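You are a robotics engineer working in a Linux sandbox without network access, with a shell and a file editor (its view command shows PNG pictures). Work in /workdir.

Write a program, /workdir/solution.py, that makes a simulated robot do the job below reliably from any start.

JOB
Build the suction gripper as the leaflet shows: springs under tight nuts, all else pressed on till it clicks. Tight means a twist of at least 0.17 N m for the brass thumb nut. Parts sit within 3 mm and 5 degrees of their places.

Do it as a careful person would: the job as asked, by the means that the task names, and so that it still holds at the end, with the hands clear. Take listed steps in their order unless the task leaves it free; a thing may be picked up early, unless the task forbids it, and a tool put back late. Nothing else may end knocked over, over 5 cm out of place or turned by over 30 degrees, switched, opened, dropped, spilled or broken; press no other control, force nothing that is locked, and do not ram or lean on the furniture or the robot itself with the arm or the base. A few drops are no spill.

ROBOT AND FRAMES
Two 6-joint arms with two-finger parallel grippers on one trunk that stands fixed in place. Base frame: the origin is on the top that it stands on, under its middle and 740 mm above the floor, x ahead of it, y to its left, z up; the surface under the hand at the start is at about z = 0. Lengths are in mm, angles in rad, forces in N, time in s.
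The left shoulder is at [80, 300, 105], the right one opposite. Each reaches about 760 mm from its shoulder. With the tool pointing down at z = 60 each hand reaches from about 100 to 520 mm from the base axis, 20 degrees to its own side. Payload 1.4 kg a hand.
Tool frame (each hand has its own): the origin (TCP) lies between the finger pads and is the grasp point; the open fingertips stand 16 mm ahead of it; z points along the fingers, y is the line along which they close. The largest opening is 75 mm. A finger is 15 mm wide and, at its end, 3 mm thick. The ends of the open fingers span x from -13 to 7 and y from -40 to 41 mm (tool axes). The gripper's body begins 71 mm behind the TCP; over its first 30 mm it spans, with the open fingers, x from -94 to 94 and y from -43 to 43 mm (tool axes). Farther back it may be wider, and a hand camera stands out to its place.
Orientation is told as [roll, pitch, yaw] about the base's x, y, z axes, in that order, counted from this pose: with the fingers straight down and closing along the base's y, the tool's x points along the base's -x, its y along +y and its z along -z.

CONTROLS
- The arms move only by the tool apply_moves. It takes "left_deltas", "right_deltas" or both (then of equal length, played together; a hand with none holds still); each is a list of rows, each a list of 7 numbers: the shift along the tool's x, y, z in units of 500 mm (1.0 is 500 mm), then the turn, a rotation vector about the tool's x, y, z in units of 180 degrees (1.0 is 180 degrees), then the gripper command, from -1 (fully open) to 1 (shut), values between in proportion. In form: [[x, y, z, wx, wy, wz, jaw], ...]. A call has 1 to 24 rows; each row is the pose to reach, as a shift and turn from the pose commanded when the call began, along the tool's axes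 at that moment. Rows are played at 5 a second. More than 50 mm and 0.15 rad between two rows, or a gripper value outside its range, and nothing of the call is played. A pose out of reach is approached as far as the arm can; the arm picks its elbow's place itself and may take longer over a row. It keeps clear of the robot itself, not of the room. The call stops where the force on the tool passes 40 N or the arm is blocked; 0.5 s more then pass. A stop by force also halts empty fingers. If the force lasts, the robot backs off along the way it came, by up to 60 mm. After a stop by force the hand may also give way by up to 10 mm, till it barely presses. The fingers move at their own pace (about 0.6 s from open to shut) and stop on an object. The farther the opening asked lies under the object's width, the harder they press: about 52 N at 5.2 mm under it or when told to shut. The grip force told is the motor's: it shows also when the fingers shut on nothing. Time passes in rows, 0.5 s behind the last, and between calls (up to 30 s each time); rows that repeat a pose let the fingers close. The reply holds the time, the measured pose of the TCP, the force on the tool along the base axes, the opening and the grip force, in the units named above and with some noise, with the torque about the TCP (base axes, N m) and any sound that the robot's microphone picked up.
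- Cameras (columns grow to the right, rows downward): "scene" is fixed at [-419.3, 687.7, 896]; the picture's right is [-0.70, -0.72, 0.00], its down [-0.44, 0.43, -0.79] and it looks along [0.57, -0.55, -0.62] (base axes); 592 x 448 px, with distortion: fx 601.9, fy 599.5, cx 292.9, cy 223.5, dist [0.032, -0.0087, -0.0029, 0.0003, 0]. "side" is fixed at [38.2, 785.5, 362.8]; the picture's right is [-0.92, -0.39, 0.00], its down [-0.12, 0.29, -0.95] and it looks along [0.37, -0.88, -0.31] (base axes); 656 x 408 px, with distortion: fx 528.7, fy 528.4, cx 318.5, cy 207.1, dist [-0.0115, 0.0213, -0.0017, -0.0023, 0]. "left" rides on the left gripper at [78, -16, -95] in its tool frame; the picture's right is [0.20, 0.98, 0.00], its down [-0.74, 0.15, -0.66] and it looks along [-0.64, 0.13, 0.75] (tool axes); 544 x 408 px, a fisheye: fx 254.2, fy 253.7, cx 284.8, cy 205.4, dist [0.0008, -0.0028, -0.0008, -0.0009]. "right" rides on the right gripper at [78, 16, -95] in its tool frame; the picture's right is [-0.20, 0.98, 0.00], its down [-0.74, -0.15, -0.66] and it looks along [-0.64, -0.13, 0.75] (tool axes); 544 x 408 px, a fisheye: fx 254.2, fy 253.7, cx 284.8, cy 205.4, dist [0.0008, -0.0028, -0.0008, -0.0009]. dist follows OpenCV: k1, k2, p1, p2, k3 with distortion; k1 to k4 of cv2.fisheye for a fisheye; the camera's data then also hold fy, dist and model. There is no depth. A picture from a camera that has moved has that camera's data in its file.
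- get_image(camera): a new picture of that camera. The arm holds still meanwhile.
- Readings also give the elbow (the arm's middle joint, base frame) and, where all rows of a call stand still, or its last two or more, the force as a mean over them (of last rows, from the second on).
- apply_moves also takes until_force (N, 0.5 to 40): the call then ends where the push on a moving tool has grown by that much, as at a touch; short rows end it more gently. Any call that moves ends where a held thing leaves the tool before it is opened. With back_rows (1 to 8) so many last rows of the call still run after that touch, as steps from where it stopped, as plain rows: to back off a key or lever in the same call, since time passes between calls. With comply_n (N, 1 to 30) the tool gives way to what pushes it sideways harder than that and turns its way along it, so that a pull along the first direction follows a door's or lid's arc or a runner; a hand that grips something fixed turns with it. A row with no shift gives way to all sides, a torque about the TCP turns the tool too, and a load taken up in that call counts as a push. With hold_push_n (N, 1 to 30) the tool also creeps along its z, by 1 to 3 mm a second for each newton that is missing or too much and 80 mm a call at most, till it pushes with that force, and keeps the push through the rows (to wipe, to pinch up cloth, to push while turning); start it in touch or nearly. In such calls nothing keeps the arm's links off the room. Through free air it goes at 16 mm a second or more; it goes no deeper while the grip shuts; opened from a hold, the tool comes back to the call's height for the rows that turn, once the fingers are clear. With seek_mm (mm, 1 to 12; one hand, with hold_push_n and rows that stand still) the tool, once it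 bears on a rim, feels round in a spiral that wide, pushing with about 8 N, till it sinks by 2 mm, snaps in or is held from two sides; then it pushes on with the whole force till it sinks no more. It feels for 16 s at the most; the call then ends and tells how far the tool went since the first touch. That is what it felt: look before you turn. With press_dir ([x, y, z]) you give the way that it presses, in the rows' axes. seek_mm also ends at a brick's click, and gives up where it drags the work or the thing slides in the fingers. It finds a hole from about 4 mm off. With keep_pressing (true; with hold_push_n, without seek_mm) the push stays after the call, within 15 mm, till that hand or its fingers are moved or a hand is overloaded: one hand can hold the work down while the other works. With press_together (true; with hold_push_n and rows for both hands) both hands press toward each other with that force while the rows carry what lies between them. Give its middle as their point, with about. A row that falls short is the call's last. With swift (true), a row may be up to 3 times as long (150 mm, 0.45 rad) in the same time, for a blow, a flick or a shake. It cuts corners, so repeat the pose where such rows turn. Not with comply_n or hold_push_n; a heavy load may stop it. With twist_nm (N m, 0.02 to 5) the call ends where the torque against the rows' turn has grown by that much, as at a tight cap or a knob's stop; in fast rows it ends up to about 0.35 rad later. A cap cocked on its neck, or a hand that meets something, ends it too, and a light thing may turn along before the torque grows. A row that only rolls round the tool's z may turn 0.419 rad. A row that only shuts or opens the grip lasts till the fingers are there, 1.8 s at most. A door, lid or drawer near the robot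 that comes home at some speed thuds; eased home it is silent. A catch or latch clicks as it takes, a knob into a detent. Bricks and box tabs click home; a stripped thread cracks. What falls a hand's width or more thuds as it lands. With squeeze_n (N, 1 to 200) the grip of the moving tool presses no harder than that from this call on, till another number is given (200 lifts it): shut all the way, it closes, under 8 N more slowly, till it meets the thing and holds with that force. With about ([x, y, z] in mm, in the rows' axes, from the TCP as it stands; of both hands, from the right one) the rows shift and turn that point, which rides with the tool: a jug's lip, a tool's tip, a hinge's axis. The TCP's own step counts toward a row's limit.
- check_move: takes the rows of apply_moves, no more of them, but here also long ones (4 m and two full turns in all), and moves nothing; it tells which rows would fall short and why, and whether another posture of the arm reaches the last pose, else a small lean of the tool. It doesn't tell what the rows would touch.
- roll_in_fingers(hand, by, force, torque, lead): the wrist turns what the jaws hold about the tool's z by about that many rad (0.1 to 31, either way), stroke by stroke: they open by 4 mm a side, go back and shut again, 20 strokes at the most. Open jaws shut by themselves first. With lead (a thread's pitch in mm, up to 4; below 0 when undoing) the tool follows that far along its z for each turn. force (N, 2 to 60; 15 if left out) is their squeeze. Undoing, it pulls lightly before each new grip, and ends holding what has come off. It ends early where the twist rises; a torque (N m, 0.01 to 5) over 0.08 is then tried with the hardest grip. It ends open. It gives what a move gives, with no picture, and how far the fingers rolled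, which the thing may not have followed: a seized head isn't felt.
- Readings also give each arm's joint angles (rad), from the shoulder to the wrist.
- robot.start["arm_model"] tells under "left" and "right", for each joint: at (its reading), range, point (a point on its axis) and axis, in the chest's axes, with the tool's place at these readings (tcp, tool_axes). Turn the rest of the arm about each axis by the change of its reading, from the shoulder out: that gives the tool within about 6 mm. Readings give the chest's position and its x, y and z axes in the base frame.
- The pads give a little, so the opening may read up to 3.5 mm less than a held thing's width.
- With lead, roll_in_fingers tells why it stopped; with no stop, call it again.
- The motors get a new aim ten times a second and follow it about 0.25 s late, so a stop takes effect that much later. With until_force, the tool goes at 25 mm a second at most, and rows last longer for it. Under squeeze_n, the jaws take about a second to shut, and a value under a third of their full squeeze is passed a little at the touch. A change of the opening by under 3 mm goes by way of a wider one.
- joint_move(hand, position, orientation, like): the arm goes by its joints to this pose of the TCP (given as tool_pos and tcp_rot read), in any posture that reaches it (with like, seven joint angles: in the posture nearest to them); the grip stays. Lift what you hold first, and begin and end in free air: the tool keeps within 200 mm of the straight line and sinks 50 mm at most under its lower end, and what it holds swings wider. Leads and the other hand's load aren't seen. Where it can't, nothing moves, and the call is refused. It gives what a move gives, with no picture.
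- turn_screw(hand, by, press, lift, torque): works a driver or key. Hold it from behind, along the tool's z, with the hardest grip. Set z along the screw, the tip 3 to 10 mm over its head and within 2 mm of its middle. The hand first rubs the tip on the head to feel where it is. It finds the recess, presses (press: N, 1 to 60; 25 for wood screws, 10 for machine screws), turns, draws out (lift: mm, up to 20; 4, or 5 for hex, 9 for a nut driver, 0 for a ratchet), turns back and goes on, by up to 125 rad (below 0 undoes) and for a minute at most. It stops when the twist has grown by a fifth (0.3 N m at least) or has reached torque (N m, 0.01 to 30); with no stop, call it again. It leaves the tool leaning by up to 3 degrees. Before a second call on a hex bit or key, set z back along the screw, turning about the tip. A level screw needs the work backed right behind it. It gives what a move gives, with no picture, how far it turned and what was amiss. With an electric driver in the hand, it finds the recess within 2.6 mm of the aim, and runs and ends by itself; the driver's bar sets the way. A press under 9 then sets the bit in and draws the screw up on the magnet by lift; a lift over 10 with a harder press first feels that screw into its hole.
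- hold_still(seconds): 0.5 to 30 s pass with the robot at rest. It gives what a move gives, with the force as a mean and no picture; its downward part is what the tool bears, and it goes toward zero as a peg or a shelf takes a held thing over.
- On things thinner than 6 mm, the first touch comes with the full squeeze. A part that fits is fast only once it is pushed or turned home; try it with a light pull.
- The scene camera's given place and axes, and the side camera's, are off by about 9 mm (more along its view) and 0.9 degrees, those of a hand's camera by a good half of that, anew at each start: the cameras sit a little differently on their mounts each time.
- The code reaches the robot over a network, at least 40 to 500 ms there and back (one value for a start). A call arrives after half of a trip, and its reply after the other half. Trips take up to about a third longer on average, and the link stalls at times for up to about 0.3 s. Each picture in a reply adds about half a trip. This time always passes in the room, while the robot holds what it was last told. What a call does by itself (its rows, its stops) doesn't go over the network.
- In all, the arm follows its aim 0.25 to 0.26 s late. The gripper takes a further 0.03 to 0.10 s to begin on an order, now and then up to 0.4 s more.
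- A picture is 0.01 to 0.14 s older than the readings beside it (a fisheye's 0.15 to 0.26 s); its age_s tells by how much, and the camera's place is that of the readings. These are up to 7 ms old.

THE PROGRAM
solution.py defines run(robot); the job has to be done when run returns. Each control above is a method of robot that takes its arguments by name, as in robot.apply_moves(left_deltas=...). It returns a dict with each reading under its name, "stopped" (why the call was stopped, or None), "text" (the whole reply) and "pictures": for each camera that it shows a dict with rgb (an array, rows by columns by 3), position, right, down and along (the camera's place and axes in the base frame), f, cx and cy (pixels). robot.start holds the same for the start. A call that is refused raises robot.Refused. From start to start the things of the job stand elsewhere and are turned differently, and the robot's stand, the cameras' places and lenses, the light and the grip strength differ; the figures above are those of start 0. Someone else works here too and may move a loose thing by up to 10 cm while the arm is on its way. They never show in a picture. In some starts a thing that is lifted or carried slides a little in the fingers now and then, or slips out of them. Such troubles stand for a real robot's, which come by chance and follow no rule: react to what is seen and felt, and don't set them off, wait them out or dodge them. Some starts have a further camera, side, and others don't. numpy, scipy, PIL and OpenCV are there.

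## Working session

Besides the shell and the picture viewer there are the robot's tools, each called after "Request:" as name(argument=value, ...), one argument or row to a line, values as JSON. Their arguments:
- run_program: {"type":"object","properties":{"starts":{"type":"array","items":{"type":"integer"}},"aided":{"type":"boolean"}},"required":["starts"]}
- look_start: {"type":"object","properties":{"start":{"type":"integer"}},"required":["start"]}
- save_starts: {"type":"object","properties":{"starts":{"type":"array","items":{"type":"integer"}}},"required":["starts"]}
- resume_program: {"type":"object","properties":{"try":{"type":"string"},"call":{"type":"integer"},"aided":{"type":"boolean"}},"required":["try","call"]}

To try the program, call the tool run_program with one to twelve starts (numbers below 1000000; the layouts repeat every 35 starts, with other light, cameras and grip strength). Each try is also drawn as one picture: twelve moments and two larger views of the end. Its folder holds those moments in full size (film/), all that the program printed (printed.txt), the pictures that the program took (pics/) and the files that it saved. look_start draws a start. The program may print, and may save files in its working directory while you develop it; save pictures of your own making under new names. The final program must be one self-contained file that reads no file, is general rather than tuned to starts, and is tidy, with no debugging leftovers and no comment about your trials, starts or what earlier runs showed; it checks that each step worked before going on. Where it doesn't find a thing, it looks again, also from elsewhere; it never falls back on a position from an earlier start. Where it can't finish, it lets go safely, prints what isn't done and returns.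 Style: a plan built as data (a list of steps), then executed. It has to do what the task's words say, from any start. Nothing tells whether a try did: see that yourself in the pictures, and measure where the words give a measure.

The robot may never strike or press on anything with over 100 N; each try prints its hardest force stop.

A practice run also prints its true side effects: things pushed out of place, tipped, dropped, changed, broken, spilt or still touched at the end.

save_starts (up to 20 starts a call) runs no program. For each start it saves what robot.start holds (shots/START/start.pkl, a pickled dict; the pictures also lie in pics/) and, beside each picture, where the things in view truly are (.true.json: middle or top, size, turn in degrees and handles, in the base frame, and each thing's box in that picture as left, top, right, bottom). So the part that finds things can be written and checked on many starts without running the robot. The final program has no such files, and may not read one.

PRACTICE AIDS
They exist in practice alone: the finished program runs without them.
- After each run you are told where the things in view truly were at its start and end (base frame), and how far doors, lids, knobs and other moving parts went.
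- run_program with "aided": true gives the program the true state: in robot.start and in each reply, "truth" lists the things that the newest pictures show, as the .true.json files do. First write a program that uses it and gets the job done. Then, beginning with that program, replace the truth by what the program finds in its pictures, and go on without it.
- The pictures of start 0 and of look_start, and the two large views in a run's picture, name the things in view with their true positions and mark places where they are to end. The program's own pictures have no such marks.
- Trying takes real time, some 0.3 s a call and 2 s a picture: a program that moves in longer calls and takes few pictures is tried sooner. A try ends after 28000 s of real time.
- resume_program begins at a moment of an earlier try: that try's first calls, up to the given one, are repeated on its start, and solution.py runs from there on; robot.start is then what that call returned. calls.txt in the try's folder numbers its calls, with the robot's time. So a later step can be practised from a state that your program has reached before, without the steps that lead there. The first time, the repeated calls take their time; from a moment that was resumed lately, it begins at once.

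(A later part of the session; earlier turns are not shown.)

```bash
cd /workdir && cat src/c_vis.py
```

```text
# ---------------------------------------------------------------- pictures

@dataclass
class Fit:
    """The outcome of fitting an outline to a picture."""
    values: np.ndarray
    spread: np.ndarray    # covariance of the values
    support: float        # share of the visible outline that lies on an edge
    visible: float        # share of the outline that is in view


class View:
    """A hand camera's picture, with the arm's state at that time."""

    def __init__(self, picture, side, q, slack, gap):
        self.side, self.q, self.slack, self.gap = side, q, slack, gap
        self.rgb = picture["rgb"]
        self.focal = np.array([picture["f"], picture["fy"]])
        self.centre = np.array([picture["cx"], picture["cy"]])
        self.bulge = np.r_[np.array(picture["dist"])[3::-1], 1.0]
        self.camera = self.mount = self.hidden = self.balanced = None
        self.maps, self.close = {}, False

    def lens(self, points):
        """Pixels of points in the camera's frame."""
        r = np.hypot(points[..., 0], points[..., 1]) + 1e-9
        angle = np.arctan2(r, points[..., 2])
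        bent = angle * np.polyval(self.bulge, np.minimum(angle, 1.3) ** 2)
        return points[..., :2] * (bent / r)[..., None] * self.focal + self.centre

    def pixel(self, points):
        return self.lens((np.asarray(points, float) - self.camera[0]) @ self.camera[1])

    def ground(self, pixels, height):
        """Where the rays through pixels meet a level plane."""
        m = (np.asarray(pixels, float) - self.centre) / self.focal
        bent = np.hypot(m[..., 0], m[..., 1]) + 1e-9
        angle = bent
        for _ in range(4):
            angle = bent / np.polyval(self.bulge, np.minimum(angle, 1.3) ** 2)
        ray = np.concatenate([m * (np.sin(angle) / bent)[..., None], np.cos(angle)[..., None]], -1)
        ray = ray @ self.camera[1].T
        return self.camera[0] + ray * ((height - self.camera[0][2]) / np.minimum(ray[..., 2], -1e-3))[..., None]

    def paint(self, mask, solids, pose):
        """Fills in the silhouette of solids whose pose is given in the camera's frame."""
        for solid in solids:
            rim = self.outline([solid], pose, 6)[1]
            cv2.fillPoly(mask, [np.round(rim * 8).astype(np.int32)], 1, shift=3)
        return mask

    def prepare(self, mount):
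        """Masks the hand and the lens's rim, and takes the table's colour as white."""
        self.mount = mount
        rows, columns = np.indices(self.rgb.shape[:2])
        mask = (np.hypot(columns - columns.mean(), rows - rows.mean()) > 0.485 * columns.shape[1]).astype(np.uint8)
        body = block(96, 110, -110, -60) + (-42, 0, 0)
        self.paint(mask, finger_solids(self.gap, 1) + finger_solids(self.gap, -1) + [body], invert(mount))
        self.hidden = cv2.dilate(mask, np.ones((5, 5), np.uint8)) > 0
        rgb = self.rgb.astype(np.float32)
        sample = rgb[:240:4, ::4][~self.hidden[:240:4, ::4]]
        sample = sample[sample.max(1) >= min(70, np.median(sample))] + 1
        tint = sample / sample.mean(1, keepdims=True)
        warm = tint[:, 0] - tint[:, 2]
        low, high = np.percentile(warm, (50, 85))
        self.balanced = rgb / np.median(tint[(warm >= low) & (warm <= high)], 0)

    def behind(self, things):
        """The same view without what lies behind some (solids, pose) pairs."""
        mask = np.zeros(self.hidden.shape, np.uint8)
        for solids, pose in things:
            pose = chain(invert(self.camera), pose)
            self.paint(mask, [solid for solid in solids if (solid @ pose[1][2] + pose[0][2]).min() > 5], pose)
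        view = copy(self)
        view.hidden = self.hidden | (cv2.dilate(mask, np.ones((3, 3), np.uint8)) > 0)
        return view

    def up_close(self):
        """The same view for a part in the hand's shadow, which shows by the light that it takes away."""
        view = copy(self)
        view.maps, view.close = {}, True
        return view

    def shows(self, pixels):
        u, v = np.round(pixels).astype(int).T
        rows, columns = self.hidden.shape
        inside = (u >= 3) & (u < columns - 3) & (v >= 3) & (v < rows - 3)
        return inside & ~self.hidden[np.clip(v, 0, rows - 1), np.clip(u, 0, columns - 1)]

    def has_table_round(self, part):
        """Whether a part's surroundings have the table's tint; the floor is bluer."""
        ring = self.pixel(part.middle + lathe((part.kind.radius + 22, 0)))
        ring = ring[self.shows(ring)]
        if len(ring) < 4:
            return False
        red, _, blue = (sample(channel, ring) for channel in cv2.split(self.balanced))
        return np.median((blue - red) / (blue + 15)) < 0.075

    def colour(self, name):
        """Two maps of a colour: its amount, which mixes linearly at edges, and its share of the brightness."""
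        if name not in self.maps:
            r, g, b = cv2.split(cv2.GaussianBlur(self.balanced, (0, 0), 0.7))
            bright = np.maximum(np.maximum(r, g), b)
            if name == "hole":
                self.maps[name] = -bright, -0.7 * np.log(bright + 10)
            elif self.close:
                left = without_glints({"red": g, "green": r, "blue": r, "yellow": b, "dark": bright}[name])
                self.maps[name] = -left, -0.35 * np.log(left + 15)
            elif name == "dark":
                bright = without_glints(bright)
                around = cv2.morphologyEx(bright, cv2.MORPH_CLOSE, np.ones((45, 45), np.uint8))
                self.maps[name] = -bright, (around - bright) / (around + 15) - 0.15
            else:
                amount = {"red": 1.5 * r - 2.25 * g + 0.75 * b, "green": g - r,
                          "blue": np.minimum(b - r, 2 * (b - g)), "yellow": np.minimum(r - b, 2 * (g - b))}[name]
                self.maps[name] = amount, amount / (bright + 15)
        return self.maps[name]

    def blobs(self, colour):
        """The pixels at the hearts of a colour's patches, and the patches' half widths there."""
        mask = ((self.colour(colour)[1] > 0.2) & ~self.hidden).astype(np.uint8)
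        cv2.drawContours(mask, cv2.findContours(mask, cv2.RETR_EXTERNAL, cv2.CHAIN_APPROX_SIMPLE)[0], -1, 1, -1)
        depth = cv2.GaussianBlur(cv2.distanceTransform(mask, cv2.DIST_L2, 5), (0, 0), 1.5)
        peaks = (depth == cv2.dilate(depth, np.ones((11, 11), np.uint8))) & (depth > 1.3)
        pixels = cv2.connectedComponentsWithStats(peaks.astype(np.uint8))[3][1:]
        return pixels, depth[tuple(np.round(pixels).astype(int).T[::-1])] + 1

    def outline(self, solids, pose, spacing=1.5):
        """The silhouette of solids posed in the camera's frame: own points, pixels, outward normals."""
        middle = pose[0] + pose[1] @ np.vstack(solids).mean(0)
        along = middle / norm(middle)
        right = np.array([along[2], 0, -along[0]]) / np.hypot(along[0], along[2])
        axes = np.array([right, np.cross(along, right), along]).T

        def flat(points):
            g = (points @ pose[1].T + pose[0]) @ axes
            return g[:, :2] / np.maximum(g[:, 2:], 1.0) * self.focal[0]

        hulls = []
        for solid in solids:
            order = cv2.convexHull(flat(solid).astype(np.float32), returnPoints=False)[:, 0]
            corners = solid[np.r_[order, order[0]]]
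            hulls.append((corners, flat(corners)))
        points, tangents = [], []
        for corners, hull in hulls:
            sides = np.diff(hull, axis=0)
            lengths = np.hypot(*sides.T)
            ends = np.r_[0, np.cumsum(lengths)]
            count = int(np.clip(ends[-1] / spacing, 12, 400))
            run = (np.arange(count) + 0.5) * ends[-1] / count
            i = np.searchsorted(ends, run) - 1
            tangent = corners[i + 1] - corners[i]
            point = corners[i] + tangent * ((run - ends[i]) / lengths[i])[:, None]
            outside = flat(point) + 0.3 * sides[i, ::-1] * (1, -1) / lengths[i, None]
            free = np.ones(count, bool)
            for _, other in hulls:
                if other is not hull:
                    e, d = np.diff(other, axis=0), outside[:, None] - other[:-1]
                    free &= ~(e[:, 0] * d[..., 1] > e[:, 1] * d[..., 0]).all(1)
            points.append(point[free])
            tangents.append(tangent[free])
        points, tangents = np.vstack(points), np.vstack(tangents)
        pixels = self.lens(points @ pose[1].T + pose[0])
        step = self.lens((points + 1e-3 * tangents) @ pose[1].T + pose[0]) - pixels
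        return points, pixels, step[:, ::-1] * (1, -1) / (norm(step, axis=1, keepdims=True) + 1e-12)

    def telling(self, kind, points):
        """Which points of a thing's outline show in its colour's maps."""
        return self.close | (points[:, 2] <= kind.coloured)

    def search(self, kind, pose, reach):
        """The shift, within reach pixels, that lays a thing's outline best on its colour's edges."""
        points, pixels, normals = self.outline(kind.solids, pose, 3)
        steps = np.arange(-int(reach), int(reach) + 1)
        shifts = np.stack(np.meshgrid(steps, steps), -1).reshape(-1, 2)
        shifts = shifts[np.hypot(*shifts.T) <= reach]
        share = self.colour(kind.colour)[1]
        spots = pixels + shifts[:, None]
        contrast = sample(share, spots - 1.5 * normals) - sample(share, spots + 1.5 * normals)
        contrast *= self.shows(spots.reshape(-1, 2)).reshape(contrast.shape) & self.telling(kind, points)
        return shifts[np.tanh(contrast / 0.25).sum(1).argmax()]

    def fit(self, kind, posed, values, prior):
        """Fits the values of posed(values), a pose in the camera's frame; prior is their spread about zero."""
        amount, share = self.colour(kind.colour)
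        # One more value: by how many pixels blur and shading swell the outline.
        values, weight = np.r_[values, 0.0], np.diag(1 / np.r_[prior, 0.4] ** 2)
        for reach in (3, 2, 1.5):
            points, pixels, normals = self.outline(kind.solids, posed(values[:-1]))
            pixels = pixels + (values[-1] - 0.35) * normals
            visible = self.shows(pixels).mean()
            seen = self.shows(pixels) & self.telling(kind, points)
            if seen.sum() < 8:
                return Fit(values[:-1], np.linalg.inv(weight)[:-1, :-1], 0.0, 0.0)
            points, pixels, normals = points[seen], pixels[seen], normals[seen]

            def across(v):
                p, R = posed(v[:-1])
                return (self.lens(points @ R.T + p) * normals).sum(1) + v[-1]

            miss, sharp = find_edges(amount, pixels, normals, reach)
            edge = pixels + miss[:, None] * normals
            clear = (sharp > 0) & (sample(share, edge - 1.5 * normals) - sample(share, edge + 1.5 * normals) > 0.1)
            trust = clear / (1 + (3 * miss / reach) ** 2) * min(1, 40 / len(miss))
            J = slope(across, values)[1]
            spread = np.linalg.inv(J.T @ (J * trust[:, None]) + weight)
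            step = spread @ (J.T @ (trust * miss) - weight @ values)
            values = values + step
        return Fit(values[:-1], spread[:-1, :-1], np.mean(clear & (abs(miss - J @ step) < 0.9)), visible)

    def spot(self, kind, pose, reach):
        """Finds a thing near its expected pose: the pixel of its middle and the fit."""
        p, R = chain(invert(self.camera), pose)
        middle = p + R[:, 2] * kind.height / 2
        sideways = np.linalg.pinv(slope(self.lens, middle)[1])
        fit = self.fit(kind, lambda v: (p + sideways @ v, R), self.search(kind, (p, R), reach), (50, 50))
        return self.lens(middle + sideways @ fit.values), fit

    def marked(self, kind, pose):
        """Above zero if the hole or port that should face the camera shows, below zero if it does not."""
        p, R = pose
        for colour, height, way in kind.marks:
            centre = p + height * R[:, 2]
            facing = way * R[:, 2] @ (self.camera[0] - centre) / norm(self.camera[0] - centre)
            inner, outer = (self.pixel(centre + lathe((radius, 0)) @ R.T) for radius in (2.6, 5.8))
            if facing > (0.4 if colour == "hole" else 0.0) and self.shows(outer).all():
                share = self.colour(colour)[1]
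                return np.tanh(((sample(share, inner) - sample(share, outer)).mean() - 0.08) / 0.3)
        return 0.0


def without_glints(image):
    return cv2.morphologyEx(image, cv2.MORPH_OPEN, cv2.getStructuringElement(cv2.MORPH_ELLIPSE, (5, 5)))


def sample(image, pixels):
    spots = np.asarray(pixels, np.float32)
    rows = spots.reshape(len(spots), -1, 2)
    return cv2.remap(image, rows, None, cv2.INTER_LINEAR, borderMode=cv2.BORDER_REPLICATE).reshape(spots.shape[:-1])


def find_edges(image, pixels, normals, reach):
    """Along each normal, how far out the image falls most steeply, and by how much."""
    steps = np.arange(-reach - 1.25, reach + 1.3, 0.5)
    profile = sample(image, pixels[:, None] + normals[:, None] * steps[:, None])
    fall = profile[:, :-3] - profile[:, 3:]
    best = fall[:, 1:-1].argmax(1) + 1
    before, peak, after = (fall[np.arange(len(best)), best + k] for k in (-1, 0, 1))
    between = np.clip((before - after) / np.minimum(before - 2 * peak + after, -1e-6), -1, 1)
    return steps[best] + 0.75 + 0.25 * between, peak * ((peak >= before) & (peak >= after))


def shifted_mount(mount, error):
    return mount[0] + error[:3], turn(error[3:]) @ mount[1]


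def fit_mount(views, mount):
    """How the camera truly sits on the hand, from the open fingers in several pictures: error, covariance."""
    view = views[0]
    dark = -cv2.GaussianBlur(np.mean([v.rgb.mean(2, dtype=np.float32) for v in views], 0), (0, 0), 0.7)
    weight = np.diag(1 / np.array([6, 6, 6, 0.007, 0.007, 0.007]) ** 2)

    def rim(side, error, upto):
        points, pixels, normals = view.outline(finger_solids(view.gap, side)[:2], invert(shifted_mount(mount, error)))
        keep = points[:, 2] > upto
        return points[keep], pixels[keep], normals[keep]

    def seen(points, error):
        p, R = shifted_mount(mount, error)
        return view.lens((points - p) @ R)

    error = np.zeros(6)
    shifts = np.mgrid[-45:46, -45:46].reshape(2, -1).T
    found = []
    for side in (1, -1):
        _, pixels, normals = rim(side, error, -12)
        spots = pixels + shifts[:, None]
        contrast = sample(dark, spots - 2 * normals) - sample(dark, spots + 2 * normals)
        found.append(shifts[np.minimum(contrast, 60).sum(1).argmax()])
    tips = np.array([(3, side * view.gap / 2, 8) for side in (1, -1)])
    J = slope(lambda e: seen(tips, e).ravel(), error)[1]
    error = np.linalg.solve(J.T @ J + weight, J.T @ np.concatenate(found))
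    for reach in (8, 6, 5, 4, 3, 2, 2):
        points, pixels, normals = (np.vstack(both) for both in zip(rim(1, error, -40), rim(-1, error, -40)))
        miss, sharp = find_edges(dark, pixels, normals, reach)
        trust = 0.5 * (sharp > 6) / (1 + (4 * miss / reach) ** 2)
        J = slope(lambda e: (seen(points, e) * normals).sum(1), error)[1]
        spread = np.linalg.inv(J.T @ (J * trust[:, None]) + weight)
        error = error + spread @ (J.T @ (trust * miss) - weight @ error)
    if np.mean((sharp > 6) & (abs(miss) < 1)) < 0.5:
        raise Trouble("the fingers could not be made out in a hand camera's pictures")
    return error, spread + np.diag([0.05, 0.02, 0.05, 0, 0, 0])


# ---------------------------------------------------------------- calibration

class Calibration:
    """A Kalman filter over the plate's place and the ways in which each arm differs from its readings."""
    ZERO, SHIFT, TILT, SAG, PLAY, MOUNT, LOCAL = (slice(a, b) for a, b in (
        (0, 6), (6, 9), (9, 11), (11, 14), (14, 20), (20, 26), (26, 32)))
    SIZE = 32
    LOCAL_SPREAD = np.array([0.9, 0.9, 0.9, 0.0035, 0.0035, 0.0035])
    BACKLASH = np.array([2.2, 1.4, 0.4, 1.5, 2.1, 1.7]) / 1000
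    REST = np.array([0.0, 0.44, 1.33, 1.37, 1.56, 0.0])

    def __init__(self, mounts):
        self.mounts = mounts
        mean = np.zeros(self.SIZE)
        mean[self.TILT] = 0, -0.014
        mean[self.SAG] = 0.006, 0.004, 0.012
        mean[self.PLAY] = -self.BACKLASH
        spread = np.r_[0.01, 0.02, 0.02, 0.06, 0.03, 0.03, [6] * 3, 0.008, 0.012, 0.005, 0.012, 0.012,
                       [0.0008] * 6, [6] * 3, [0.007] * 3, self.LOCAL_SPREAD]
        self.x = np.r_[0, 0, 0, mean, mean]
        self.P = np.diag(np.r_[30, 30, 0.06, spread, spread] ** 2)
        self.last = {1: self.REST, -1: self.REST}

    def index(self, side, part=slice(None)):
        return (3 + (side < 0) * self.SIZE + np.arange(self.SIZE))[part]

    def own(self, side):
        return self.x[self.index(side)]

    def set_mount(self, side, error, spread):
        i = self.index(side, self.MOUNT)
        self.x[i], self.P[np.ix_(i, i)] = error, spread

    def nearness(self, side, q):
        """How much of the error seen in the last picture still holds in another posture."""
        return np.exp(-0.03 - norm((q - self.last[side]) * (1, 1, 1, 1, 1, 0.4)) / 0.8)

    def tool(self, side, q, slack, own=None):
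        """The tool's true pose; slack tells, from -1 to 1, which way each joint last turned."""
        own = self.own(side) if own is None else own
        upper, fore = 1.05 * np.sin(q[1]), np.sin(q[1] + q[2] - FOREARM_BEND) + 0.3 * np.sin(q[1:4].sum())
        sag = own[self.SAG]
        bent = q + own[self.ZERO] + own[self.PLAY] * slack + (0, sag[0] * upper + sag[1] * fore, sag[2] * fore, 0, 0, 0)
        p, R = forward(bent, side)
        # Joint zeros turn the hand but leave its place at rest about right.
        p = p - forward(self.REST + own[self.ZERO], side)[0] + forward(self.REST, side)[0]
        tilt, foot = turn((*own[self.TILT], 0)), shoulder(side)
        local = own[self.LOCAL] * self.nearness(side, q)
        return tilt @ (p - foot) + foot + own[self.SHIFT] + local[:3], turn(local[3:]) @ tilt @ R

    def joints(self, side, pose, slack=0.0, rounds=4):
        """The joint readings at which the tool truly has a pose."""
        asked = pose
        for _ in range(rounds):
            q = inverse(asked, side)
            read, true = forward(q, side), self.tool(side, q, slack)
            asked = pose[0] + read[0] - true[0], read[1] @ true[1].T @ pose[1]
        return inverse(asked, side)

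    def mount(self, side, own=None):
        return shifted_mount(self.mounts[side], (self.own(side) if own is None else own)[self.MOUNT])

    def camera(self, view, own=None):
        return chain(self.tool(view.side, view.q, view.slack, own), self.mount(view.side, own))

    def on_plate(self, at, plate=None):
        """The pose of a place on the plate; its x runs along the key."""
        x, y, yaw = self.x[:3] if plate is None else plate
        return np.array([x, y, 0]) + rz(yaw) @ at, rz(yaw + np.pi / 2)

    def observe(self, view, fittings):
        """Takes in the fittings that a picture shows and places its camera. Returns those that were found."""
        local, keep = self.index(view.side, self.LOCAL), self.nearness(view.side, view.q)
        self.x[local] *= keep
        self.P[local] *= keep
        self.P[:, local] *= keep
        self.P[local, local] += (1 - keep ** 2) * self.LOCAL_SPREAD ** 2
        self.last[view.side] = view.q
        used = np.r_[0:3, self.index(view.side)]
        middles = np.array([at + UP * kind.height / 2 for kind, at in fittings]).reshape(-1, 3)

        def predict(state):
            p, R = self.camera(view, state[3:])
            return view.lens((middles @ rz(state[2]).T + (*state[:2], 0) - p) @ R).ravel()

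        found, J = [], None
        view.camera = self.camera(view)
        for i, (kind, at) in enumerate(fittings):
            pose, rows = self.on_plate(at), slice(2 * i, 2 * i + 2)
            expected = predict(self.x[used])[rows]
            if norm(pose[0] - view.camera[0]) > (450 if kind in (KEY, PEG) else 340) or not view.shows(expected):
                continue
            if J is None:
                J = slope(predict, self.x[used], 1e-5)[1]
            H = np.zeros((2, len(self.x)))
            H[:, used] = J[rows]
            doubt = H @ self.P @ H.T
            reach = 2 + 3 * np.sqrt(np.linalg.eigvalsh(doubt)[1])
            if reach > {KEY: 200, PEG: 25}.get(kind, 14):
                continue
            pixel, fit = view.spot(kind, pose, min(reach, 45))
            doubt = doubt + fit.spread * 0.5 + np.eye(2) * (0.2 ** 2 + (0.02 * norm(pixel - expected)) ** 2)
            miss = pixel - expected
            if fit.visible < 0.8 or fit.support < 0.65 or miss @ np.linalg.solve(doubt, miss) > 20:
                continue
            gain = self.P @ H.T @ np.linalg.inv(doubt)
            self.x += gain @ miss
            self.P -= gain @ doubt @ gain.T
            view.camera = self.camera(view)
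            found.append((kind, at))
            if norm(miss) > 3:
                J = None
        return found
```

```bash
cd /workdir && cat src/d_arm.py src/e_bench.py
```

```text
# ---------------------------------------------------------------- moving an arm

PAD = np.array([-1.5, 0.0, 10.0])


class Arm:
    """One arm. Its joints trail their aims by friction, so each aim is set ahead by that much."""
    STIFFNESS = np.array([80, 80, 80, 10, 10, 10])    # N m / rad

    def __init__(self, robot, side, calibration, sounds):
        self.robot, self.side, self.calibration, self.sounds = robot, side, calibration, sounds
        self.name = "left" if side > 0 else "right"
        self.opening = FULL_GAP
        self.friction = np.ones(6)
        self.slack = np.zeros(6)
        self.aim = self.q = inverse(read_pose(robot.start, self.name), side)
        self.read(robot.start)

    def read(self, reply):
        self.reply, before = reply, self.q
        self.q = inverse(read_pose(reply, self.name), self.side)
        self.gap = reply[self.name + "_finger_gap"]
        self.force = np.array(reply[self.name + "_contact_force"])
        self.twist = reply[self.name + "_moment"][2]
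        lag, drift = self.aim - self.q, (self.q - before) / Calibration.BACKLASH
        self.slack = np.where(abs(lag) > 0.004, np.sign(lag), np.clip(self.slack + drift, -1, 1))
        self.listen(reply)

    def listen(self, reply):
        for line in reply["text"].split("\n"):
            if line.startswith("heard:"):
                self.sounds.update(line.replace(",", " ").split()[1:])

    @property
    def pose(self):
        return self.calibration.tool(self.side, self.q, self.slack)

    def lag(self, q, way):
        """How far joints that turn these ways (1, -1 or 0) trail their aims."""
        reach = distance(self.side, forward(q, self.side)[0])
        usual = np.where(way > 0, (6, 4 + 0.043 * reach, 17, 20, 15, 11), (6, 0.075 * reach, 20, 22, 15, 11))
        return way * self.friction * usual / 1000

    def joints(self, pose, rounds=3):
        return self.calibration.joints(self.side, pose, self.slack, rounds)

    def eased(self, pose):
        """The joints for a pose, with the tool tipped outward as far as it takes to reach it."""
        across = rz(heading(self.side, pose[0])) @ (0, -1, 0)
        for tip in np.arange(0, 1.3, 0.04):
            tipped = pose[0], turn(tip * across) @ pose[1]
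            q = self.joints(tipped, 1)
            if q[3] < JOINT_MAX[3] - 0.045 and q[2] > JOINT_MIN[2] + 0.1:
                break
        return np.clip(self.joints(tipped), JOINT_MIN + 0.03, JOINT_MAX - 0.03)

    def play(self, aims, **options):
        """Sends joint aims as rows, with more rows between those that lie too far apart."""
        steps, pace = [self.aim], 3.2 if options.get("swift") else 1
        for aim in np.clip(aims, JOINT_MIN + 0.012, JOINT_MAX - 0.012):
            a, b = forward(steps[-1], self.side), forward(aim, self.side)
            count = int(max(norm(a[0] - b[0]) / 42, norm(turn_of(a[1].T @ b[1])) / 0.135) / pace) + 1
            steps += list(np.linspace(steps[-1], aim, count + 1)[1:])
        for first in range(1, len(steps), 24):
            batch, back = steps[first:first + 24], invert(forward(self.aim, self.side))
            moves = [chain(back, forward(aim, self.side)) for aim in batch]
            rows = [[*(p / 500).tolist(), *(turn_of(R) / np.pi).tolist(), 1 - 2 * self.opening / FULL_GAP] for p, R in moves]
            try:
                reply = self.robot.apply_moves(**{self.name + "_deltas": rows}, **options)
            except self.robot.Refused as refusal:
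                raise Trouble(f"a move of the {self.name} arm was refused: {refusal}") from refusal
            self.aim = batch[-1]
            self.read(reply)
            if self.reply["stopped"] or "out of reach" in self.reply["text"]:
                why = self.reply["stopped"] or "a pose was out of reach"
                self.regain()
                raise Stopped(f"the {self.name} arm was stopped: {why}")

    def regain(self):
        """Gives the arm a known aim again after a call that has changed it."""
        self.aim = np.clip(self.q, JOINT_MIN + 0.03, JOINT_MAX - 0.03)
        p, R = forward(self.aim, self.side)
        angles = Rotation.from_matrix(R @ DOWN).as_euler("xyz")
        with suppress(self.robot.Refused):
            self.read(self.robot.joint_move(hand=self.name, position=p.tolist(), orientation=angles.tolist(),
                                            like=self.reply[self.name + "_joint angles"]))

    def follow(self, path, rest=1, load=None, **options):
        """Goes through joint readings, pushing with a load if one is given. Returns how each joint last turned."""
        aims, last, way = [], self.q, np.zeros(6)
        for q in path:
            moving = abs(q - last) > 0.002
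            way, last = np.where(moving, np.sign(q - last), way), np.where(moving, q, last)
            play = Calibration.BACKLASH * (way - self.slack) * abs(way)
            aims.append(last + play + self.lag(q, way) + (0 if load is None else self.strain(q, PAD, load)))
        self.play(aims + aims[-1:] * rest, **options)
        return way

    def strain(self, q, point, force, twist=0.0):
        """How far beyond q the aims must lie for a point of the tool's frame to push, and to twist clockwise."""
        def work(x):
            p, R = forward(x, self.side)
            return (p + R @ point) @ force / 1000 - turn_of(R @ forward(q, self.side)[1].T)[2] * twist

        return slope(work, q)[1] / self.STIFFNESS

    def line(self, start, end, step=33.0):
        """Joint readings along a straight line, bent where it would pass close by the arm's base."""
        turns = [turn_of(rz(-heading(self.side, p)) @ R @ DOWN) for p, R in (start, end)]
        nearest = min(220, distance(self.side, start[0]), distance(self.side, end[0]))
        sweep = heading(self.side, end[0]) - heading(self.side, start[0])
        count = int(max(norm(end[0] - start[0]) / step, norm(turns[1] - turns[0] + sweep * UP) / 0.115)) + 1
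        path = []
        for share in np.arange(1, count + 1) / count:
            p = start[0] + share * (end[0] - start[0])
            outward = rz(heading(self.side, p))
            p = p + outward[:, 0] * max(nearest - distance(self.side, p), 0)
            path.append(self.eased((p, outward @ turn(turns[0] + share * (turns[1] - turns[0])) @ DOWN)))
        return path

    def glide(self, pose, step=25.0):
        self.follow(self.line(self.pose, pose, step))

    def travel(self, pose, height):
        """Goes up to a height, across, and down to a pose."""
        start = self.pose
        up, over = (raised(end, max(height - end[0][2], 0)) for end in (start, pose))
        path = []
        for a, b, step in ((start, up, 22), (up, over, 36), (over, pose, 25)):
            if norm(a[0] - b[0]) > 2 or not np.allclose(a[1], b[1]):
                path += self.line(a, b, step)
                path += path[-1:]
        way = self.follow(path or [self.q])
        usual = self.lag(self.q, way)
        self.friction *= 1 + 0.1 * np.clip((self.aim - self.q - usual) * usual / (usual ** 2 + 0.006 ** 2), -0.5, 0.5)

    def settle(self, pose, within, step=25.0):
        """Glides to a pose and corrects what is left."""
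        for _ in range(4):
            self.glide(pose, step)
            if norm(self.pose[0] - pose[0]) < within:
                return

    def set_opening(self, opening, rows=2, **options):
        self.opening = opening
        self.play([self.aim] * rows, **options)

    def look(self):
        reply = self.robot.get_image(camera=self.name)
        self.listen(reply)
        return View(reply["pictures"][self.name], self.side, self.q, self.slack, self.gap)


def read_pose(reply, name):
    return np.array(reply[name + "_tool_pos"]), Rotation.from_euler("xyz", reply[name + "_tcp_rot"]).as_matrix() @ DOWN


def read_mount(reply, name):
    """Where a hand's camera is said to sit, in the tool's frame."""
    picture = reply["pictures"][name]
    axes = Rotation.from_matrix(np.array([picture["right"], picture["down"], picture["along"]]).T).as_matrix()
    return chain(invert(read_pose(reply, name)), (np.array(picture["position"]), axes))


# ---------------------------------------------------------------- what is on the bench

@dataclass(eq=False)
class Part:
    kind: Kind
    pose: tuple
    seat: tuple = None        # its place on the plate, once it is on
    fast: bool = False        # whether it is known to be home there
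    sure: bool = True         # whether its attitude is beyond doubt
    seen_from: float = 1e3    # distance of the view that gave its pose
    relays: int = 0           # how often it has been set down on the way

    @property
    def middle(self):
        return self.pose[0] + self.pose[1][:, 2] * self.kind.height / 2

    @property
    def upright(self):
        return self.pose[1][2, 2] > 0.9

    @property
    def turnable(self):
        """Whether its turn on the table matters."""
        return self.kind is EJECTOR or abs(self.pose[1][2, 2]) < 0.9

    @property
    def level(self):
        """The height of what it rests on."""
        return PLATE_TOP if self.middle[2] > PLATE_TOP else 0.0

    @property
    def top(self):
        return max(post[3] for post in self.posts())

    def posts(self):
        """Upright cylinders that take it in: x, y, radius, top."""
        p, R = self.pose
        if self.kind is EJECTOR:
            body = [p + R @ (x, 0, 12) for x in (-15, 0, 15)]
            return [(x, y, 15, z + (9 if self.seat else 14)) for x, y, z in body]
        upright = abs(R[2, 2])
        reach = max(self.kind.height / 2 - 0.6 * self.kind.radius, 0)
        top = self.middle[2] + upright * self.kind.height / 2 + np.sqrt(max(1 - upright ** 2, 0)) * self.kind.radius
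        return [(*(self.middle + R[:, 2] * z)[:2], self.kind.radius, top)
                for z in ((0,) if upright > 0.95 else (-reach, 0, reach))]


class Bench:
    """The plate, the parts and whatever else the hands must keep clear of."""

    def __init__(self, calibration):
        self.calibration = calibration
        self.parts = []
        self.mirages = []    # places where a part was seen but none was
        self.upset = {}      # the kinds of which a part may have fallen over, with its likeliest axis

    def loose(self, kind=None):
        return [part for part in self.parts if part.seat is None and kind in (None, part.kind)]

    def at(self, seat):
        return next((part for part in self.parts if part.seat == seat), None)

    def missing(self):
        """The kinds of which not all parts are known."""
        return [kind for kind, count in KIT.items() if sum(part.kind is kind for part in self.parts) < count]

    def forget(self, part):
        self.parts = [other for other in self.parts if other is not part]

    def lose(self, part, axis=0 * UP):
        """Forgets a part that may now lie in any attitude."""
        self.forget(part)
        self.upset[part.kind] = axis

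    def posts(self, *skip):
        robot = [(0, 0, 58, 1000)] + [(*shoulder(side)[:2], 55, 110) for side in (1, -1)]
        studs = [(*self.calibration.on_plate((*at, 0))[0][:2], 4.5, STUD_TOP) for at in STUDS]
        return np.array(robot + studs + [post for part in self.parts if part not in skip for post in part.posts()])

    @property
    def top(self):
        """The height of the tallest thing on the table."""
        return max([STUD_TOP] + [part.top for part in self.parts])

    def gaps(self, points, posts):
        """How far each point is from the posts and the plate, whose top counts as a little lower to allow work on it."""
        beside = np.hypot(points[:, :1] - posts[:, 0], points[:, 1:2] - posts[:, 1]) - posts[:, 2]
        local = abs(self.from_plate(points)[:, :2]) - PLATE_HALF
        plate = np.maximum(np.hypot(*np.maximum(local, 0).T) + np.minimum(local.max(1), 0), points[:, 2] - PLATE_TOP + 4)
        return np.minimum(np.maximum(beside, points[:, 2:] - posts[:, 3]).min(1), plate)

    def leaflet_gaps(self, points):
        """The leaflet's board leans back somewhere behind the plate."""
        x, y, z = self.from_plate(points).T
        return np.maximum(258 + 0.3 * z - x, abs(y) - 340)

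    def from_plate(self, points):
        x, y, yaw = self.calibration.x[:3]
        return (points - (x, y, 0)) @ rz(yaw)

    def off_plate(self, part):
        """A sideways shift that keeps a part clear of the plate's edge as it is lifted."""
        local = self.from_plate(part.middle)[:2]
        away = local - np.clip(local, -PLATE_HALF, PLATE_HALF)
        need = np.clip(part.kind.radius + 8 - norm(away), 0, 8)
        return rz(self.calibration.x[2]) @ (*away, 0) * need / (norm(away) + 1e-9)

    def fittings(self):
        """The plate's marks that no part covers yet, the ejector's port among them once it is on."""
        on = [part for part in self.parts if part.seat]
        marks = FITTINGS + [(PORT, (*KEY_AT, EJECTOR_TOP)) for part in on if part.fast and part.kind is EJECTOR]
        covered = [part.seat for part in on] + [(*part.seat[:2], STUD_TOP - TIP.height) for part in on if part.kind is NUT]
        return [(kind, at) for kind, at in marks if at not in covered] + [
            (part.kind, part.seat) for part in on if part.fast and part.kind in (CAP, SILENCER, NUT)]

    def screens(self, level):
        """What can hide a part at a level, or be taken for one: the plate, in tiles, and all that stands on it."""
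        on_plate = self.calibration.on_plate
        tile = block(PLATE_HALF[1] / 2, PLATE_HALF[0], PLATE_TOP - 10, PLATE_TOP)
        tiles = [([tile], on_plate((*(PLATE_HALF * at), 0))) for at in product((-0.5, 0.5), (-0.75, -0.25, 0.25, 0.75))]
        return (([(kind.solids, on_plate(at)) for kind, at in FITTINGS] if level else tiles)
                + [([lathe((4, PLATE_TOP), (4, STUD_TOP))], on_plate((*at, 0))) for at in STUDS]
                + [(part.kind.solids, part.pose) for part in self.parts if part.seat])

    def in_front(self, part, view):
        """The parts that are nearer to a camera than one of them."""
        far = norm(part.middle - view.camera[0])
        return [(other.kind.solids, other.pose) for other in self.parts if norm(other.middle - view.camera[0]) < far]

    def guess_plate(self, view):
        """Tries blue and yellow patches as key and peg. Yields how many fittings agree, and the plate's place."""
        keys, pegs = (view.ground(view.blobs(kind.colour)[0], PLATE_TOP + kind.height) for kind in (KEY, PEG))
        for key, peg in product(keys, pegs):
            if abs(norm(key - peg) - (KEY_AT[1] - PEG_AT[1])) < 14 and norm(key - view.camera[0]) < 430:
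                yaw = wrap(np.arctan2(key[1] - peg[1], key[0] - peg[0]) - np.pi / 2)
                trial = deepcopy(self.calibration)
                trial.x[:3] = *(key - rz(yaw) @ (*KEY_AT, 0))[:2], yaw
                yield len(trial.observe(copy(view), FITTINGS)), trial.x[:3]

    def sightings(self, view, level):
        """Missing parts that a picture seems to show at a level."""
        rest = view.behind([(part.kind.solids, part.pose) for part in self.loose()])
        for kind in self.missing():
            attitudes = (UPRIGHT, *kind.falls) if kind in self.upset else () if level else (UPRIGHT,)
            for pixel, half_width in zip(*rest.blobs(kind.colour)):
                for R in attitudes:
                    part = Part(kind, resting(kind, level * UP, R))
                    middle = view.ground(pixel, part.middle[2])
                    place, scale = np.r_[middle[:2], level], view.focal[0] / norm(middle - view.camera[0])
                    if scale < 0.6 or not 0.3 < half_width / scale / kind.width < 0.9 or not self.may_hold(place):
                        continue
                    reach = 2 + 0.4 * scale * max(kind.height, kind.radius)
                    part.pose, fit = max((locate(view, Part(kind, resting(kind, place, rz(yaw) @ R)), reach)
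                                          for yaw in np.arange(12 if part.turnable else 1) * np.pi / 6),
                                         key=lambda found: found[1].support * (found[1].visible > 0.5))
                    if fit.visible > 0.5 and fit.support > 0.5 and (level or view.has_table_round(part)):
                        yield part
                        if part.turnable and not part.upright:
                            yield Part(kind, resting(kind, np.r_[part.middle[:2], level], rz(np.pi) @ part.pose[1]))

    def may_hold(self, p):
        """Whether a loose part can rest there."""
        beyond_plate = (abs(self.from_plate(p)[:2]) - PLATE_HALF).max()
        if p[2] > 0:
            return beyond_plate < 0
        under_arm = abs(p[0] - 60) < 45 and abs(abs(p[1]) - 300) < 110
        return self.leaflet_gaps(p[None])[0] > -15 and norm(p[:2]) > 62 and beyond_plate > -12 and not under_arm

    def judge(self, part, views):
        """How well the pictures bear a part out, and how much they count. Takes its pose from them."""
        found = []
        for view in sorted((view for view in views if view.shows(view.pixel(part.middle))),
                           key=lambda view: norm(part.middle - view.camera[0]))[:6]:
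            far = norm(part.middle - view.camera[0])
            if far < 440:
                pose, fit = locate(view, part, 2 + 6 * view.focal[0] / far)
                if fit.visible > 0.5:
                    score = fit.support * (1 + 0.4 * view.marked(part.kind, pose))
                    found.append((score, fit.visible ** 2 * (300 / far) ** 2, far, pose))
        if not found:
            return 0.0, 0.0
        score, weight, far, pose = max(found, key=lambda f: f[0] ** 4 * f[1])
        if score > 0.5 and far < max(1.3 * part.seen_from, 240):
            part.pose, part.seen_from = pose, far
        scores, weights = np.array([f[:2] for f in found]).T
        return (scores @ weights / weights.sum() + score) / 2, weights.sum()

    def update(self, views):
        """Drops the loose parts that are gone from their places and adds those that are missing."""
        clear = {level: [view.behind(self.screens(level)) for view in views] for level in (0.0, PLATE_TOP)}
        for part in self.loose():
            score, weight = self.judge(part, clear[part.level])
            if weight > 0.8 and score < 0.3:
                self.forget(part)
        new = []
        for level in clear if self.missing() else ():
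            for view in clear[level]:
                for part in self.sightings(view, level):
                    if not any(other.kind is part.kind and norm(other.middle - part.middle) < 5
                               and other.pose[1][:, 2] @ part.pose[1][:, 2] > 0.97 for _, other in new):
                        score, weight = self.judge(part, clear[level])
                        doubt = 0.1 / (weight + 0.1) + 0.2 * sum(norm(p - part.middle) < 12 for p in self.mirages)
                        likely = 0.04 * part.pose[1][:, 2] @ self.upset.get(part.kind, 0 * UP)
                        new.append((score + likely - doubt, part))
        for score, part in sorted(new, key=lambda pair: -pair[0]):
            if score > 0.5 and part.kind in self.missing() and all(
                    norm((part.middle - other.middle)[:2]) > 0.45 * (part.kind.width + other.kind.width)
                    for other in self.loose()):
                part.sure = part.kind not in self.upset
                self.parts.append(part)


def locate(view, part, reach):
    """Fits a resting part's place to a picture, and from close by also its height: its pose and the fit."""
    middle, back = part.middle, invert(view.camera)
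    prior = np.array([*((4, 4, 2.5) if view.close else (10, 10, 1e-3)), 0.4 if part.turnable else 1e-4])
    shift = view.search(part.kind, chain(back, part.pose), reach)
    found = middle + prior[:3] * (np.linalg.pinv(slope(view.pixel, middle)[1] * prior[:3]) @ shift)

    def posed(v):
        return chain((found + v[:3], rz(v[3])), (part.pose[0] - middle, part.pose[1]))

    fit = view.fit(part.kind, lambda v: chain(back, posed(v)), np.zeros(4), prior)
    return posed(fit.values), fit


def centred(grip, kind):
    """A part's pose in the tool's frame once the closing fingers have squared it, and its width between them."""
    p, R = grip
    middle, across = (p + R[:, 2] * kind.height / 2) * (1, 0, 1), R[1] * (1, 1, 0)
    flats = kind is EJECTOR or abs(R[1, 2]) > 0.7
    if flats:
        across = R[1] * (abs(R[1]) == abs(R[1]).max())
    R = Rotation.align_vectors([(0, 1, 0)], [R @ across])[0].as_matrix() @ R
    width = np.ptp(np.vstack(kind.solids) @ R[1]) if flats else kind.width
    return (middle - R[:, 2] * kind.height / 2, R), width


def fit_grip(view, kind, grip, starts, prior):
    """Fits a held part to a picture, by a shift along the tool's axes and a turn about the pads: grip and change."""
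    def posed(v):
        return chain((PAD + v[:3], ry(v[3])), (grip[0] - PAD, grip[1]))

    fits = [view.fit(kind, lambda v: chain(invert(view.mount), posed(v)), start, prior) for start in starts]
    fit = max(fits, key=lambda fit: fit.support - 0.03 * norm(fit.values / prior))
    change = fit.values * (fit.support > 0.4 and fit.visible > 0.2)
    return posed(change), change


def first_grip(view, kind, grip):
    """Where a part is that the fingers have just closed on."""
    return fit_grip(view, kind, grip, [(x, 0, 0, 0) for x in range(-6, 7, 3)], (3, 0.5, 3, 1e-4))[0]


def later_grip(view, kind, grip, slight):
    """Where a part is that may have slid or tipped in the fingers. A slight tip is put down to the picture."""
    starts = [(0, 0, z, tip) for z, tip in product(range(-6, 16, 3), (0, 0.3, -0.3))]
    tipped, change = fit_grip(view, kind, grip, starts, (1.2, 0.5, 4, 0.15))
    if abs(change[3]) > slight:
        return tipped
    return fit_grip(view, kind, grip, [change * (1, 1, 1, 0)], (2, 0.5, 4, 1e-4))[0]
```

```bash
cd /workdir && cat src/f_plan.py
```

```text
# ---------------------------------------------------------------- choosing grasps

@dataclass(frozen=True)
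class Step:
    """One part of the leaflet: what goes where on the plate, over a pin how long, and how it is made fast."""
    kind: Kind
    seat: tuple
    pin: float
    fastening: str

    def __str__(self):
        return f"{self.kind.name} at ({self.seat[0]}, {self.seat[1]}) on the plate"


@dataclass
class Carry:
    """A way to take a part from where it is to a goal."""
    cost: float
    arm: Arm
    part: Part
    grasp: tuple      # the tool's pose
    opening: float
    goal: tuple       # the part's pose
    final: bool


LEAN_BACK, LEAN_AHEAD = -0.68, 0.7    # beyond these, fingers or camera meet the table before the fingertips do


def pinch_pose(kind, p, yaw, lean, forward_by=0.0):
    """The tool's pose that holds a part standing at p."""
    R = attitude(yaw, lean)
    return p + (kind.pinch + 4 * abs(np.sin(lean))) * UP - R @ (forward_by - 1.5, 0, FINGER_END), R


def tipping_pose(part, yaw, lean):
    """The tool's pose that holds a fallen part at its middle."""
    R = attitude(yaw, lean)
    beyond = np.clip((part.middle[2] - part.level - 1 - 6 * abs(np.sin(lean))) / np.cos(lean), 0, 8)
    return part.middle - R[:, 2] * (FINGER_END - beyond), R


def bearing(vector):
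    return np.arctan2(vector[1], vector[0])


class Planner:
    LEANS = (0.1, 0.0, 0.2, 0.3, -0.15, 0.4, -0.3, 0.5, -0.45, 0.6, 0.7, 0.8)
    TIPPING_LEANS = (LEAN_AHEAD, LEAN_BACK, 0.55, -0.55, 0.3, -0.3, 0.0)
    SPINS = sorted(np.linspace(-2.2, 2.2, 23), key=abs)
    RELAY_COST = 2.5

    def __init__(self, bench, arms):
        self.bench, self.arms = bench, arms
        self.failed = []    # tool poses that did not work out

    def cost(self, arm, pose, opening, posts, rise):
        """How awkward it is to come straight down to a pose from rise above it."""
        if joint_room(inverse(pose, arm.side)) < -0.15:
            return np.inf
        q = arm.joints(pose, 1)
        room = min(joint_room(q), joint_room(arm.joints(raised(pose, rise), 1)))
        if room < 0.05:
            return np.inf
        points = hand_points(opening, arm.side) @ pose[1].T + pose[0]
        clear = min(self.bench.gaps(points, posts).min(), body_room(q, arm.side, opening) + 4, points[60:, 2].min())
        if clear < 1.5:
            return np.inf
        tried = sum(norm(p - pose[0]) < 25 and norm(turn_of(R.T @ pose[1])) < 0.3 for p, R in self.failed)
        return (max(10 - clear, 0) ** 2 / 12 + 5 * max(0.15 - room, 0) + 4 * tried
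                + max(10 - self.bench.leaflet_gaps(points).min(), 0) / 5
                + max(distance(arm.side, pose[0]) - 420, 0) / 200)

    def holds(self, arm, kind, pose, lean, posts, rise, spare):
        """The best way to hold a standing part, for each of its widths: width -> (cost, yaw, tool pose, opening)."""
        p, R = pose
        ahead = heading(arm.side, p)
        if kind is EJECTOR:
            ways = [(wrap(bearing(R[:, 0]) + k * np.pi / 2 - ahead), 50 if k % 2 else kind.width) for k in range(4)]
        else:
            ways = [(spin, kind.width) for spin in self.SPINS]
        best = {}
        for spin, width in ways:
            for penalty, extra, forward_by in ((0, spare, 0), (0.8, 11, 0), (1.3, 11, 4)):
                penalty += 0.15 * spin ** 2 + 0.5 * (width > kind.width)
                if penalty < best.get(width, (np.inf,))[0]:
                    tool, opening = pinch_pose(kind, p, ahead + spin, lean, forward_by), min(width + extra, FULL_GAP)
                    cost = penalty + self.cost(arm, tool, opening, posts, rise)
                    if cost < best.get(width, (np.inf,))[0]:
                        best[width] = cost, ahead + spin, tool, opening
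        return best

    def carry(self, arm, part, goal, rise, final, limit):
        """The best way for an arm to take a standing part to a goal, if one costs less than limit."""
        if max(distance(arm.side, part.pose[0]), distance(arm.side, goal[0])) > 720:
            return None
        posts, best = self.bench.posts(part), None
        for lean in self.LEANS:
            leaning = (10 if final else 5) * (lean - 0.1) ** 2
            if leaning >= limit:
                continue
            puts = self.holds(arm, part.kind, goal, lean, posts, rise, 14)
            takes = puts and self.holds(arm, part.kind, part.pose, lean, posts, part.kind.height, 20)
            for width in puts.keys() & takes.keys():
                (take, yaw, grasp, opening), (put, new_yaw, _, _) = takes[width], puts[width]
                if leaning + take + put < limit:
                    limit = leaning + take + put
                    best = Carry(limit, arm, part, grasp, opening, (goal[0], rz(new_yaw - yaw) @ part.pose[1]), final)
        return best

    def free_spots(self, part, sides):
        """Places on the table near a part, with room around them, that suit the given arms; the best first."""
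        spots = np.array(list(product(range(130, 500, 15), range(-480, 481, 15), (0,))), float)
        room = np.minimum(self.bench.gaps(spots, self.bench.posts(part)), self.bench.leaflet_gaps(spots) - 40)
        cost = np.maximum((75 if part.upright else 110) - room, 0) ** 2 + norm(spots - part.middle, axis=1)
        for side in sides:
            far = norm((spots - shoulder(side))[:, :2], axis=1)
            cost += 0.2 * np.maximum(far - 380, 0) ** 2 + np.maximum(250 - far, 0) ** 2
        chosen = []
        for spot in spots[np.argsort(cost)[:150]]:
            if all(norm(spot - other) > 50 for other in chosen):
                chosen.append(spot)
        return chosen[:5]

    def relay(self, arm, part, taker, limit):
        """The best way to set a part down where the taker can pick it up easily."""
        for spot in self.free_spots(part, {arm.side, taker.side}):
            way = self.carry(arm, part, (spot, rz(heading(taker.side, spot))), part.kind.height, False, limit)
            if way:
                return way
        return None

    def takes(self, arm, part, posts):
        """Ways to take hold of a fallen part: cost, tool pose, opening."""
        axis = part.pose[1][:, 2]
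        first = heading(arm.side, part.middle) if abs(axis[2]) > 0.9 else bearing(axis)
        for quarter, skew, lean in product(range(4), (0, 0.4, -0.4), self.TIPPING_LEANS):
            grasp = tipping_pose(part, first + quarter * np.pi / 2 + skew, lean)
            span = round(np.ptp(np.vstack(part.kind.solids) @ part.pose[1].T @ grasp[1][:, 1]))
            for penalty, opening in ((0, min(span + 18, FULL_GAP)), (1.5, min(span + 9, FULL_GAP))):
                cost = penalty + 12 * abs(skew) * part.turnable + self.cost(arm, grasp, opening, posts, 25)
                if cost < np.inf:
                    yield cost, grasp, opening

    def landings(self, arm, kind, grip, spots):
        """Poses in which a held part can be left, the nearer to upright the better: cost, pose."""
        for lean in self.TIPPING_LEANS:
            R = attitude(0, lean) @ grip[1]
            tilt = np.arccos(np.clip(R[2, 2], -1, 1))
            quarters = round(tilt / (np.pi / 2))
            rocking = abs(tilt - quarters * np.pi / 2)
            for spot, spin in product(spots if rocking < 0.36 else (), (1.3, -1.3, 0.8, -0.8, 1.7, -1.7, 0.0)):
                yield 12 * (quarters + rocking), resting(kind, spot, rz(heading(arm.side, spot) + spin) @ R)

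    def prospect(self, arm, part, posts):
        """How awkward it will be to take a part from a pose in such a way that it can be stood up."""
        if part.upright:
            return 0.0
        along = bearing(part.pose[1][:, 2])
        grasps = tipping_pose(part, along, LEAN_BACK), tipping_pose(part, along + np.pi, LEAN_AHEAD)
        return min(20, *(self.cost(arm, grasp, part.kind.width + 25, posts, 25) for grasp in grasps))

    def righting(self, arm, part, limit):
        """The best way for an arm to bring a fallen part nearer to standing, if one costs less than limit."""
        posts, spots, best = self.bench.posts(part), self.free_spots(part, {arm.side}), None
        for take, grasp, opening in sorted(self.takes(arm, part, posts), key=lambda way: way[0]):
            grip = centred(chain(invert(grasp), part.pose), part.kind)[0]
            for put, goal in self.landings(arm, part.kind, grip, spots):
                cost = take + put
                if cost < limit:
                    cost += self.cost(arm, chain(goal, invert(grip)), opening, posts, 25) / 2
                if cost < limit:
                    cost += self.prospect(arm, Part(part.kind, goal), posts)
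                if cost < limit:
                    limit, best = cost, Carry(cost, arm, part, grasp, opening, goal, False)
        return best

    def best(self, step, parts):
        """The best carry for one of some parts: to the seat, by way of the table if that is much easier, or upright."""
        seat, best = self.bench.calibration.on_plate(step.seat), None
        taker = min(self.arms, key=lambda arm: distance(arm.side, seat[0]))
        standing = [part for part in parts if part.upright]
        for arm, part in product(self.arms, standing):
            best = self.carry(arm, part, seat, step.pin + 14, True, best.cost if best else np.inf) or best
        for arm, part in product(self.arms, standing):
            extra = self.RELAY_COST * (1 + 3 * part.relays)
            if not best or best.cost > extra:
                way = self.relay(arm, part, taker, best.cost - extra if best else np.inf)
                if way:
                    best, way.cost = way, way.cost + extra
        for arm, part in product(self.arms, [] if best else parts):
            if not part.upright:
                best = self.righting(arm, part, best.cost if best else np.inf) or best
        return best

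    def choose(self, step):
        """The next carry for a step. Parts that have fallen over or onto the plate go first."""
        parts = self.bench.loose(step.kind)
        strays = [part for part in parts if part.level or not part.upright]
        carry = self.best(step, strays) or self.best(step, [part for part in parts if part not in strays])
        if not carry:
            for part in parts:
                self.bench.forget(part)
            raise Trouble(f"no {step.kind.name} within reach")
        return carry

    def stroke(self, nut):
        """The arm and the tool poses for the longest clockwise stroke round a nut on its stud."""
        posts, p, ways = self.bench.posts(nut), nut.pose[0], []
        for arm, lean in product(self.arms, (0.2, 0.1, 0.3)):
            poses = [pinch_pose(NUT, p, heading(arm.side, p) + spin, lean) for spin in np.linspace(1.8, -1.8, 11)]
            costs = [self.cost(arm, pose, NUT.width + 20, posts, 0) for pose in poses]
            for first, last in product(range(11), repeat=2):
                if last > first + 1:
                    ways.append((last - first - max(costs[first:last + 1]) - abs(lean - 0.2), arm, poses[first:last + 1]))
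        worth, arm, poses = max(ways, key=lambda way: way[0])
        if worth == -np.inf:
            raise Trouble("no arm can turn the nut")
        return arm, poses

    def top_press(self, part):
        """The arm, tool pose and opening to press on a part's top. On the ejector the fingers straddle the silencer."""
        opening, height = {EJECTOR: (34, EJECTOR_TOP - PLATE_TOP), CUP: (22, 32)}.get(part.kind, (0, part.kind.height))
        posts = self.bench.posts(*[other for other in self.bench.parts if other.seat and other.seat[:2] == part.seat[:2]])
        turns, ways = (np.pi / 2, -np.pi / 2) if part.kind is EJECTOR else np.arange(12) * np.pi / 6, []
        for arm, yaw, lean in product(self.arms, turns, (0.0, 0.2, -0.2, 0.35)):
            R = attitude(bearing(part.pose[1][:, 0]) + yaw, lean)
            pose = part.pose[0] + height * UP - FINGER_END * R[:, 2], R
            ways.append((self.cost(arm, pose, opening, posts, 30) + abs(lean), arm, pose))
        cost, arm, pose = min(ways, key=lambda way: way[0])
        if cost == np.inf:
            raise Trouble(f"no arm can press on the {part.kind.name}")
        return arm, pose, opening


def likeliest_offset(misses):
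    """Where a hole most likely is, given the offsets at which it was not."""
    grid = np.mgrid[-5:5.1:0.25, -5:5.1:0.25].reshape(2, -1).T
    odds = np.exp(-(grid ** 2).sum(1) / (2 * 1.1 ** 2)) + 0.03 * np.exp(-(grid ** 2).sum(1) / (2 * 2.5 ** 2))
    for miss in misses:
        odds *= 1 - 0.95 * np.exp(-((grid - miss) ** 2).sum(1) / (2 * 0.9 ** 2))
    return grid[cv2.GaussianBlur(odds.reshape(41, 41), (0, 0), 3).argmax()]


def leaflet_steps(bench):
    """The leaflet as a list. Of like seats, those far from the parts come first, while there is most choice."""
    def each(kind, places, height, pin, fastening):
        parts = [part.middle for part in bench.loose(kind)]
        steps = [Step(kind, (*at, height), pin, fastening) for at in places]
        return sorted(steps, key=lambda s: -sum(abs(p[1] - bench.calibration.on_plate(s.seat)[0][1]) for p in parts))

    return (each(CAP, PORTS, PLATE_TOP, PORT.height, "click")
            + each(EJECTOR, [KEY_AT], PLATE_TOP, KEY.height, "click")
            + each(SILENCER, [KEY_AT], EJECTOR_TOP, PORT.height, "click")
            + each(PROBE, [PEG_AT], PLATE_TOP, PEG.height, "click")
            + each(SPRING, STUDS, PLATE_TOP, STUD_TOP - PLATE_TOP, "slide")
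            + each(NUT, STUDS, SPRING_TOP, STUD_TOP - SPRING_TOP, "screw")
            + each(CUP, STUDS, STUD_TOP - TIP.height, TIP.height, "click"))
```

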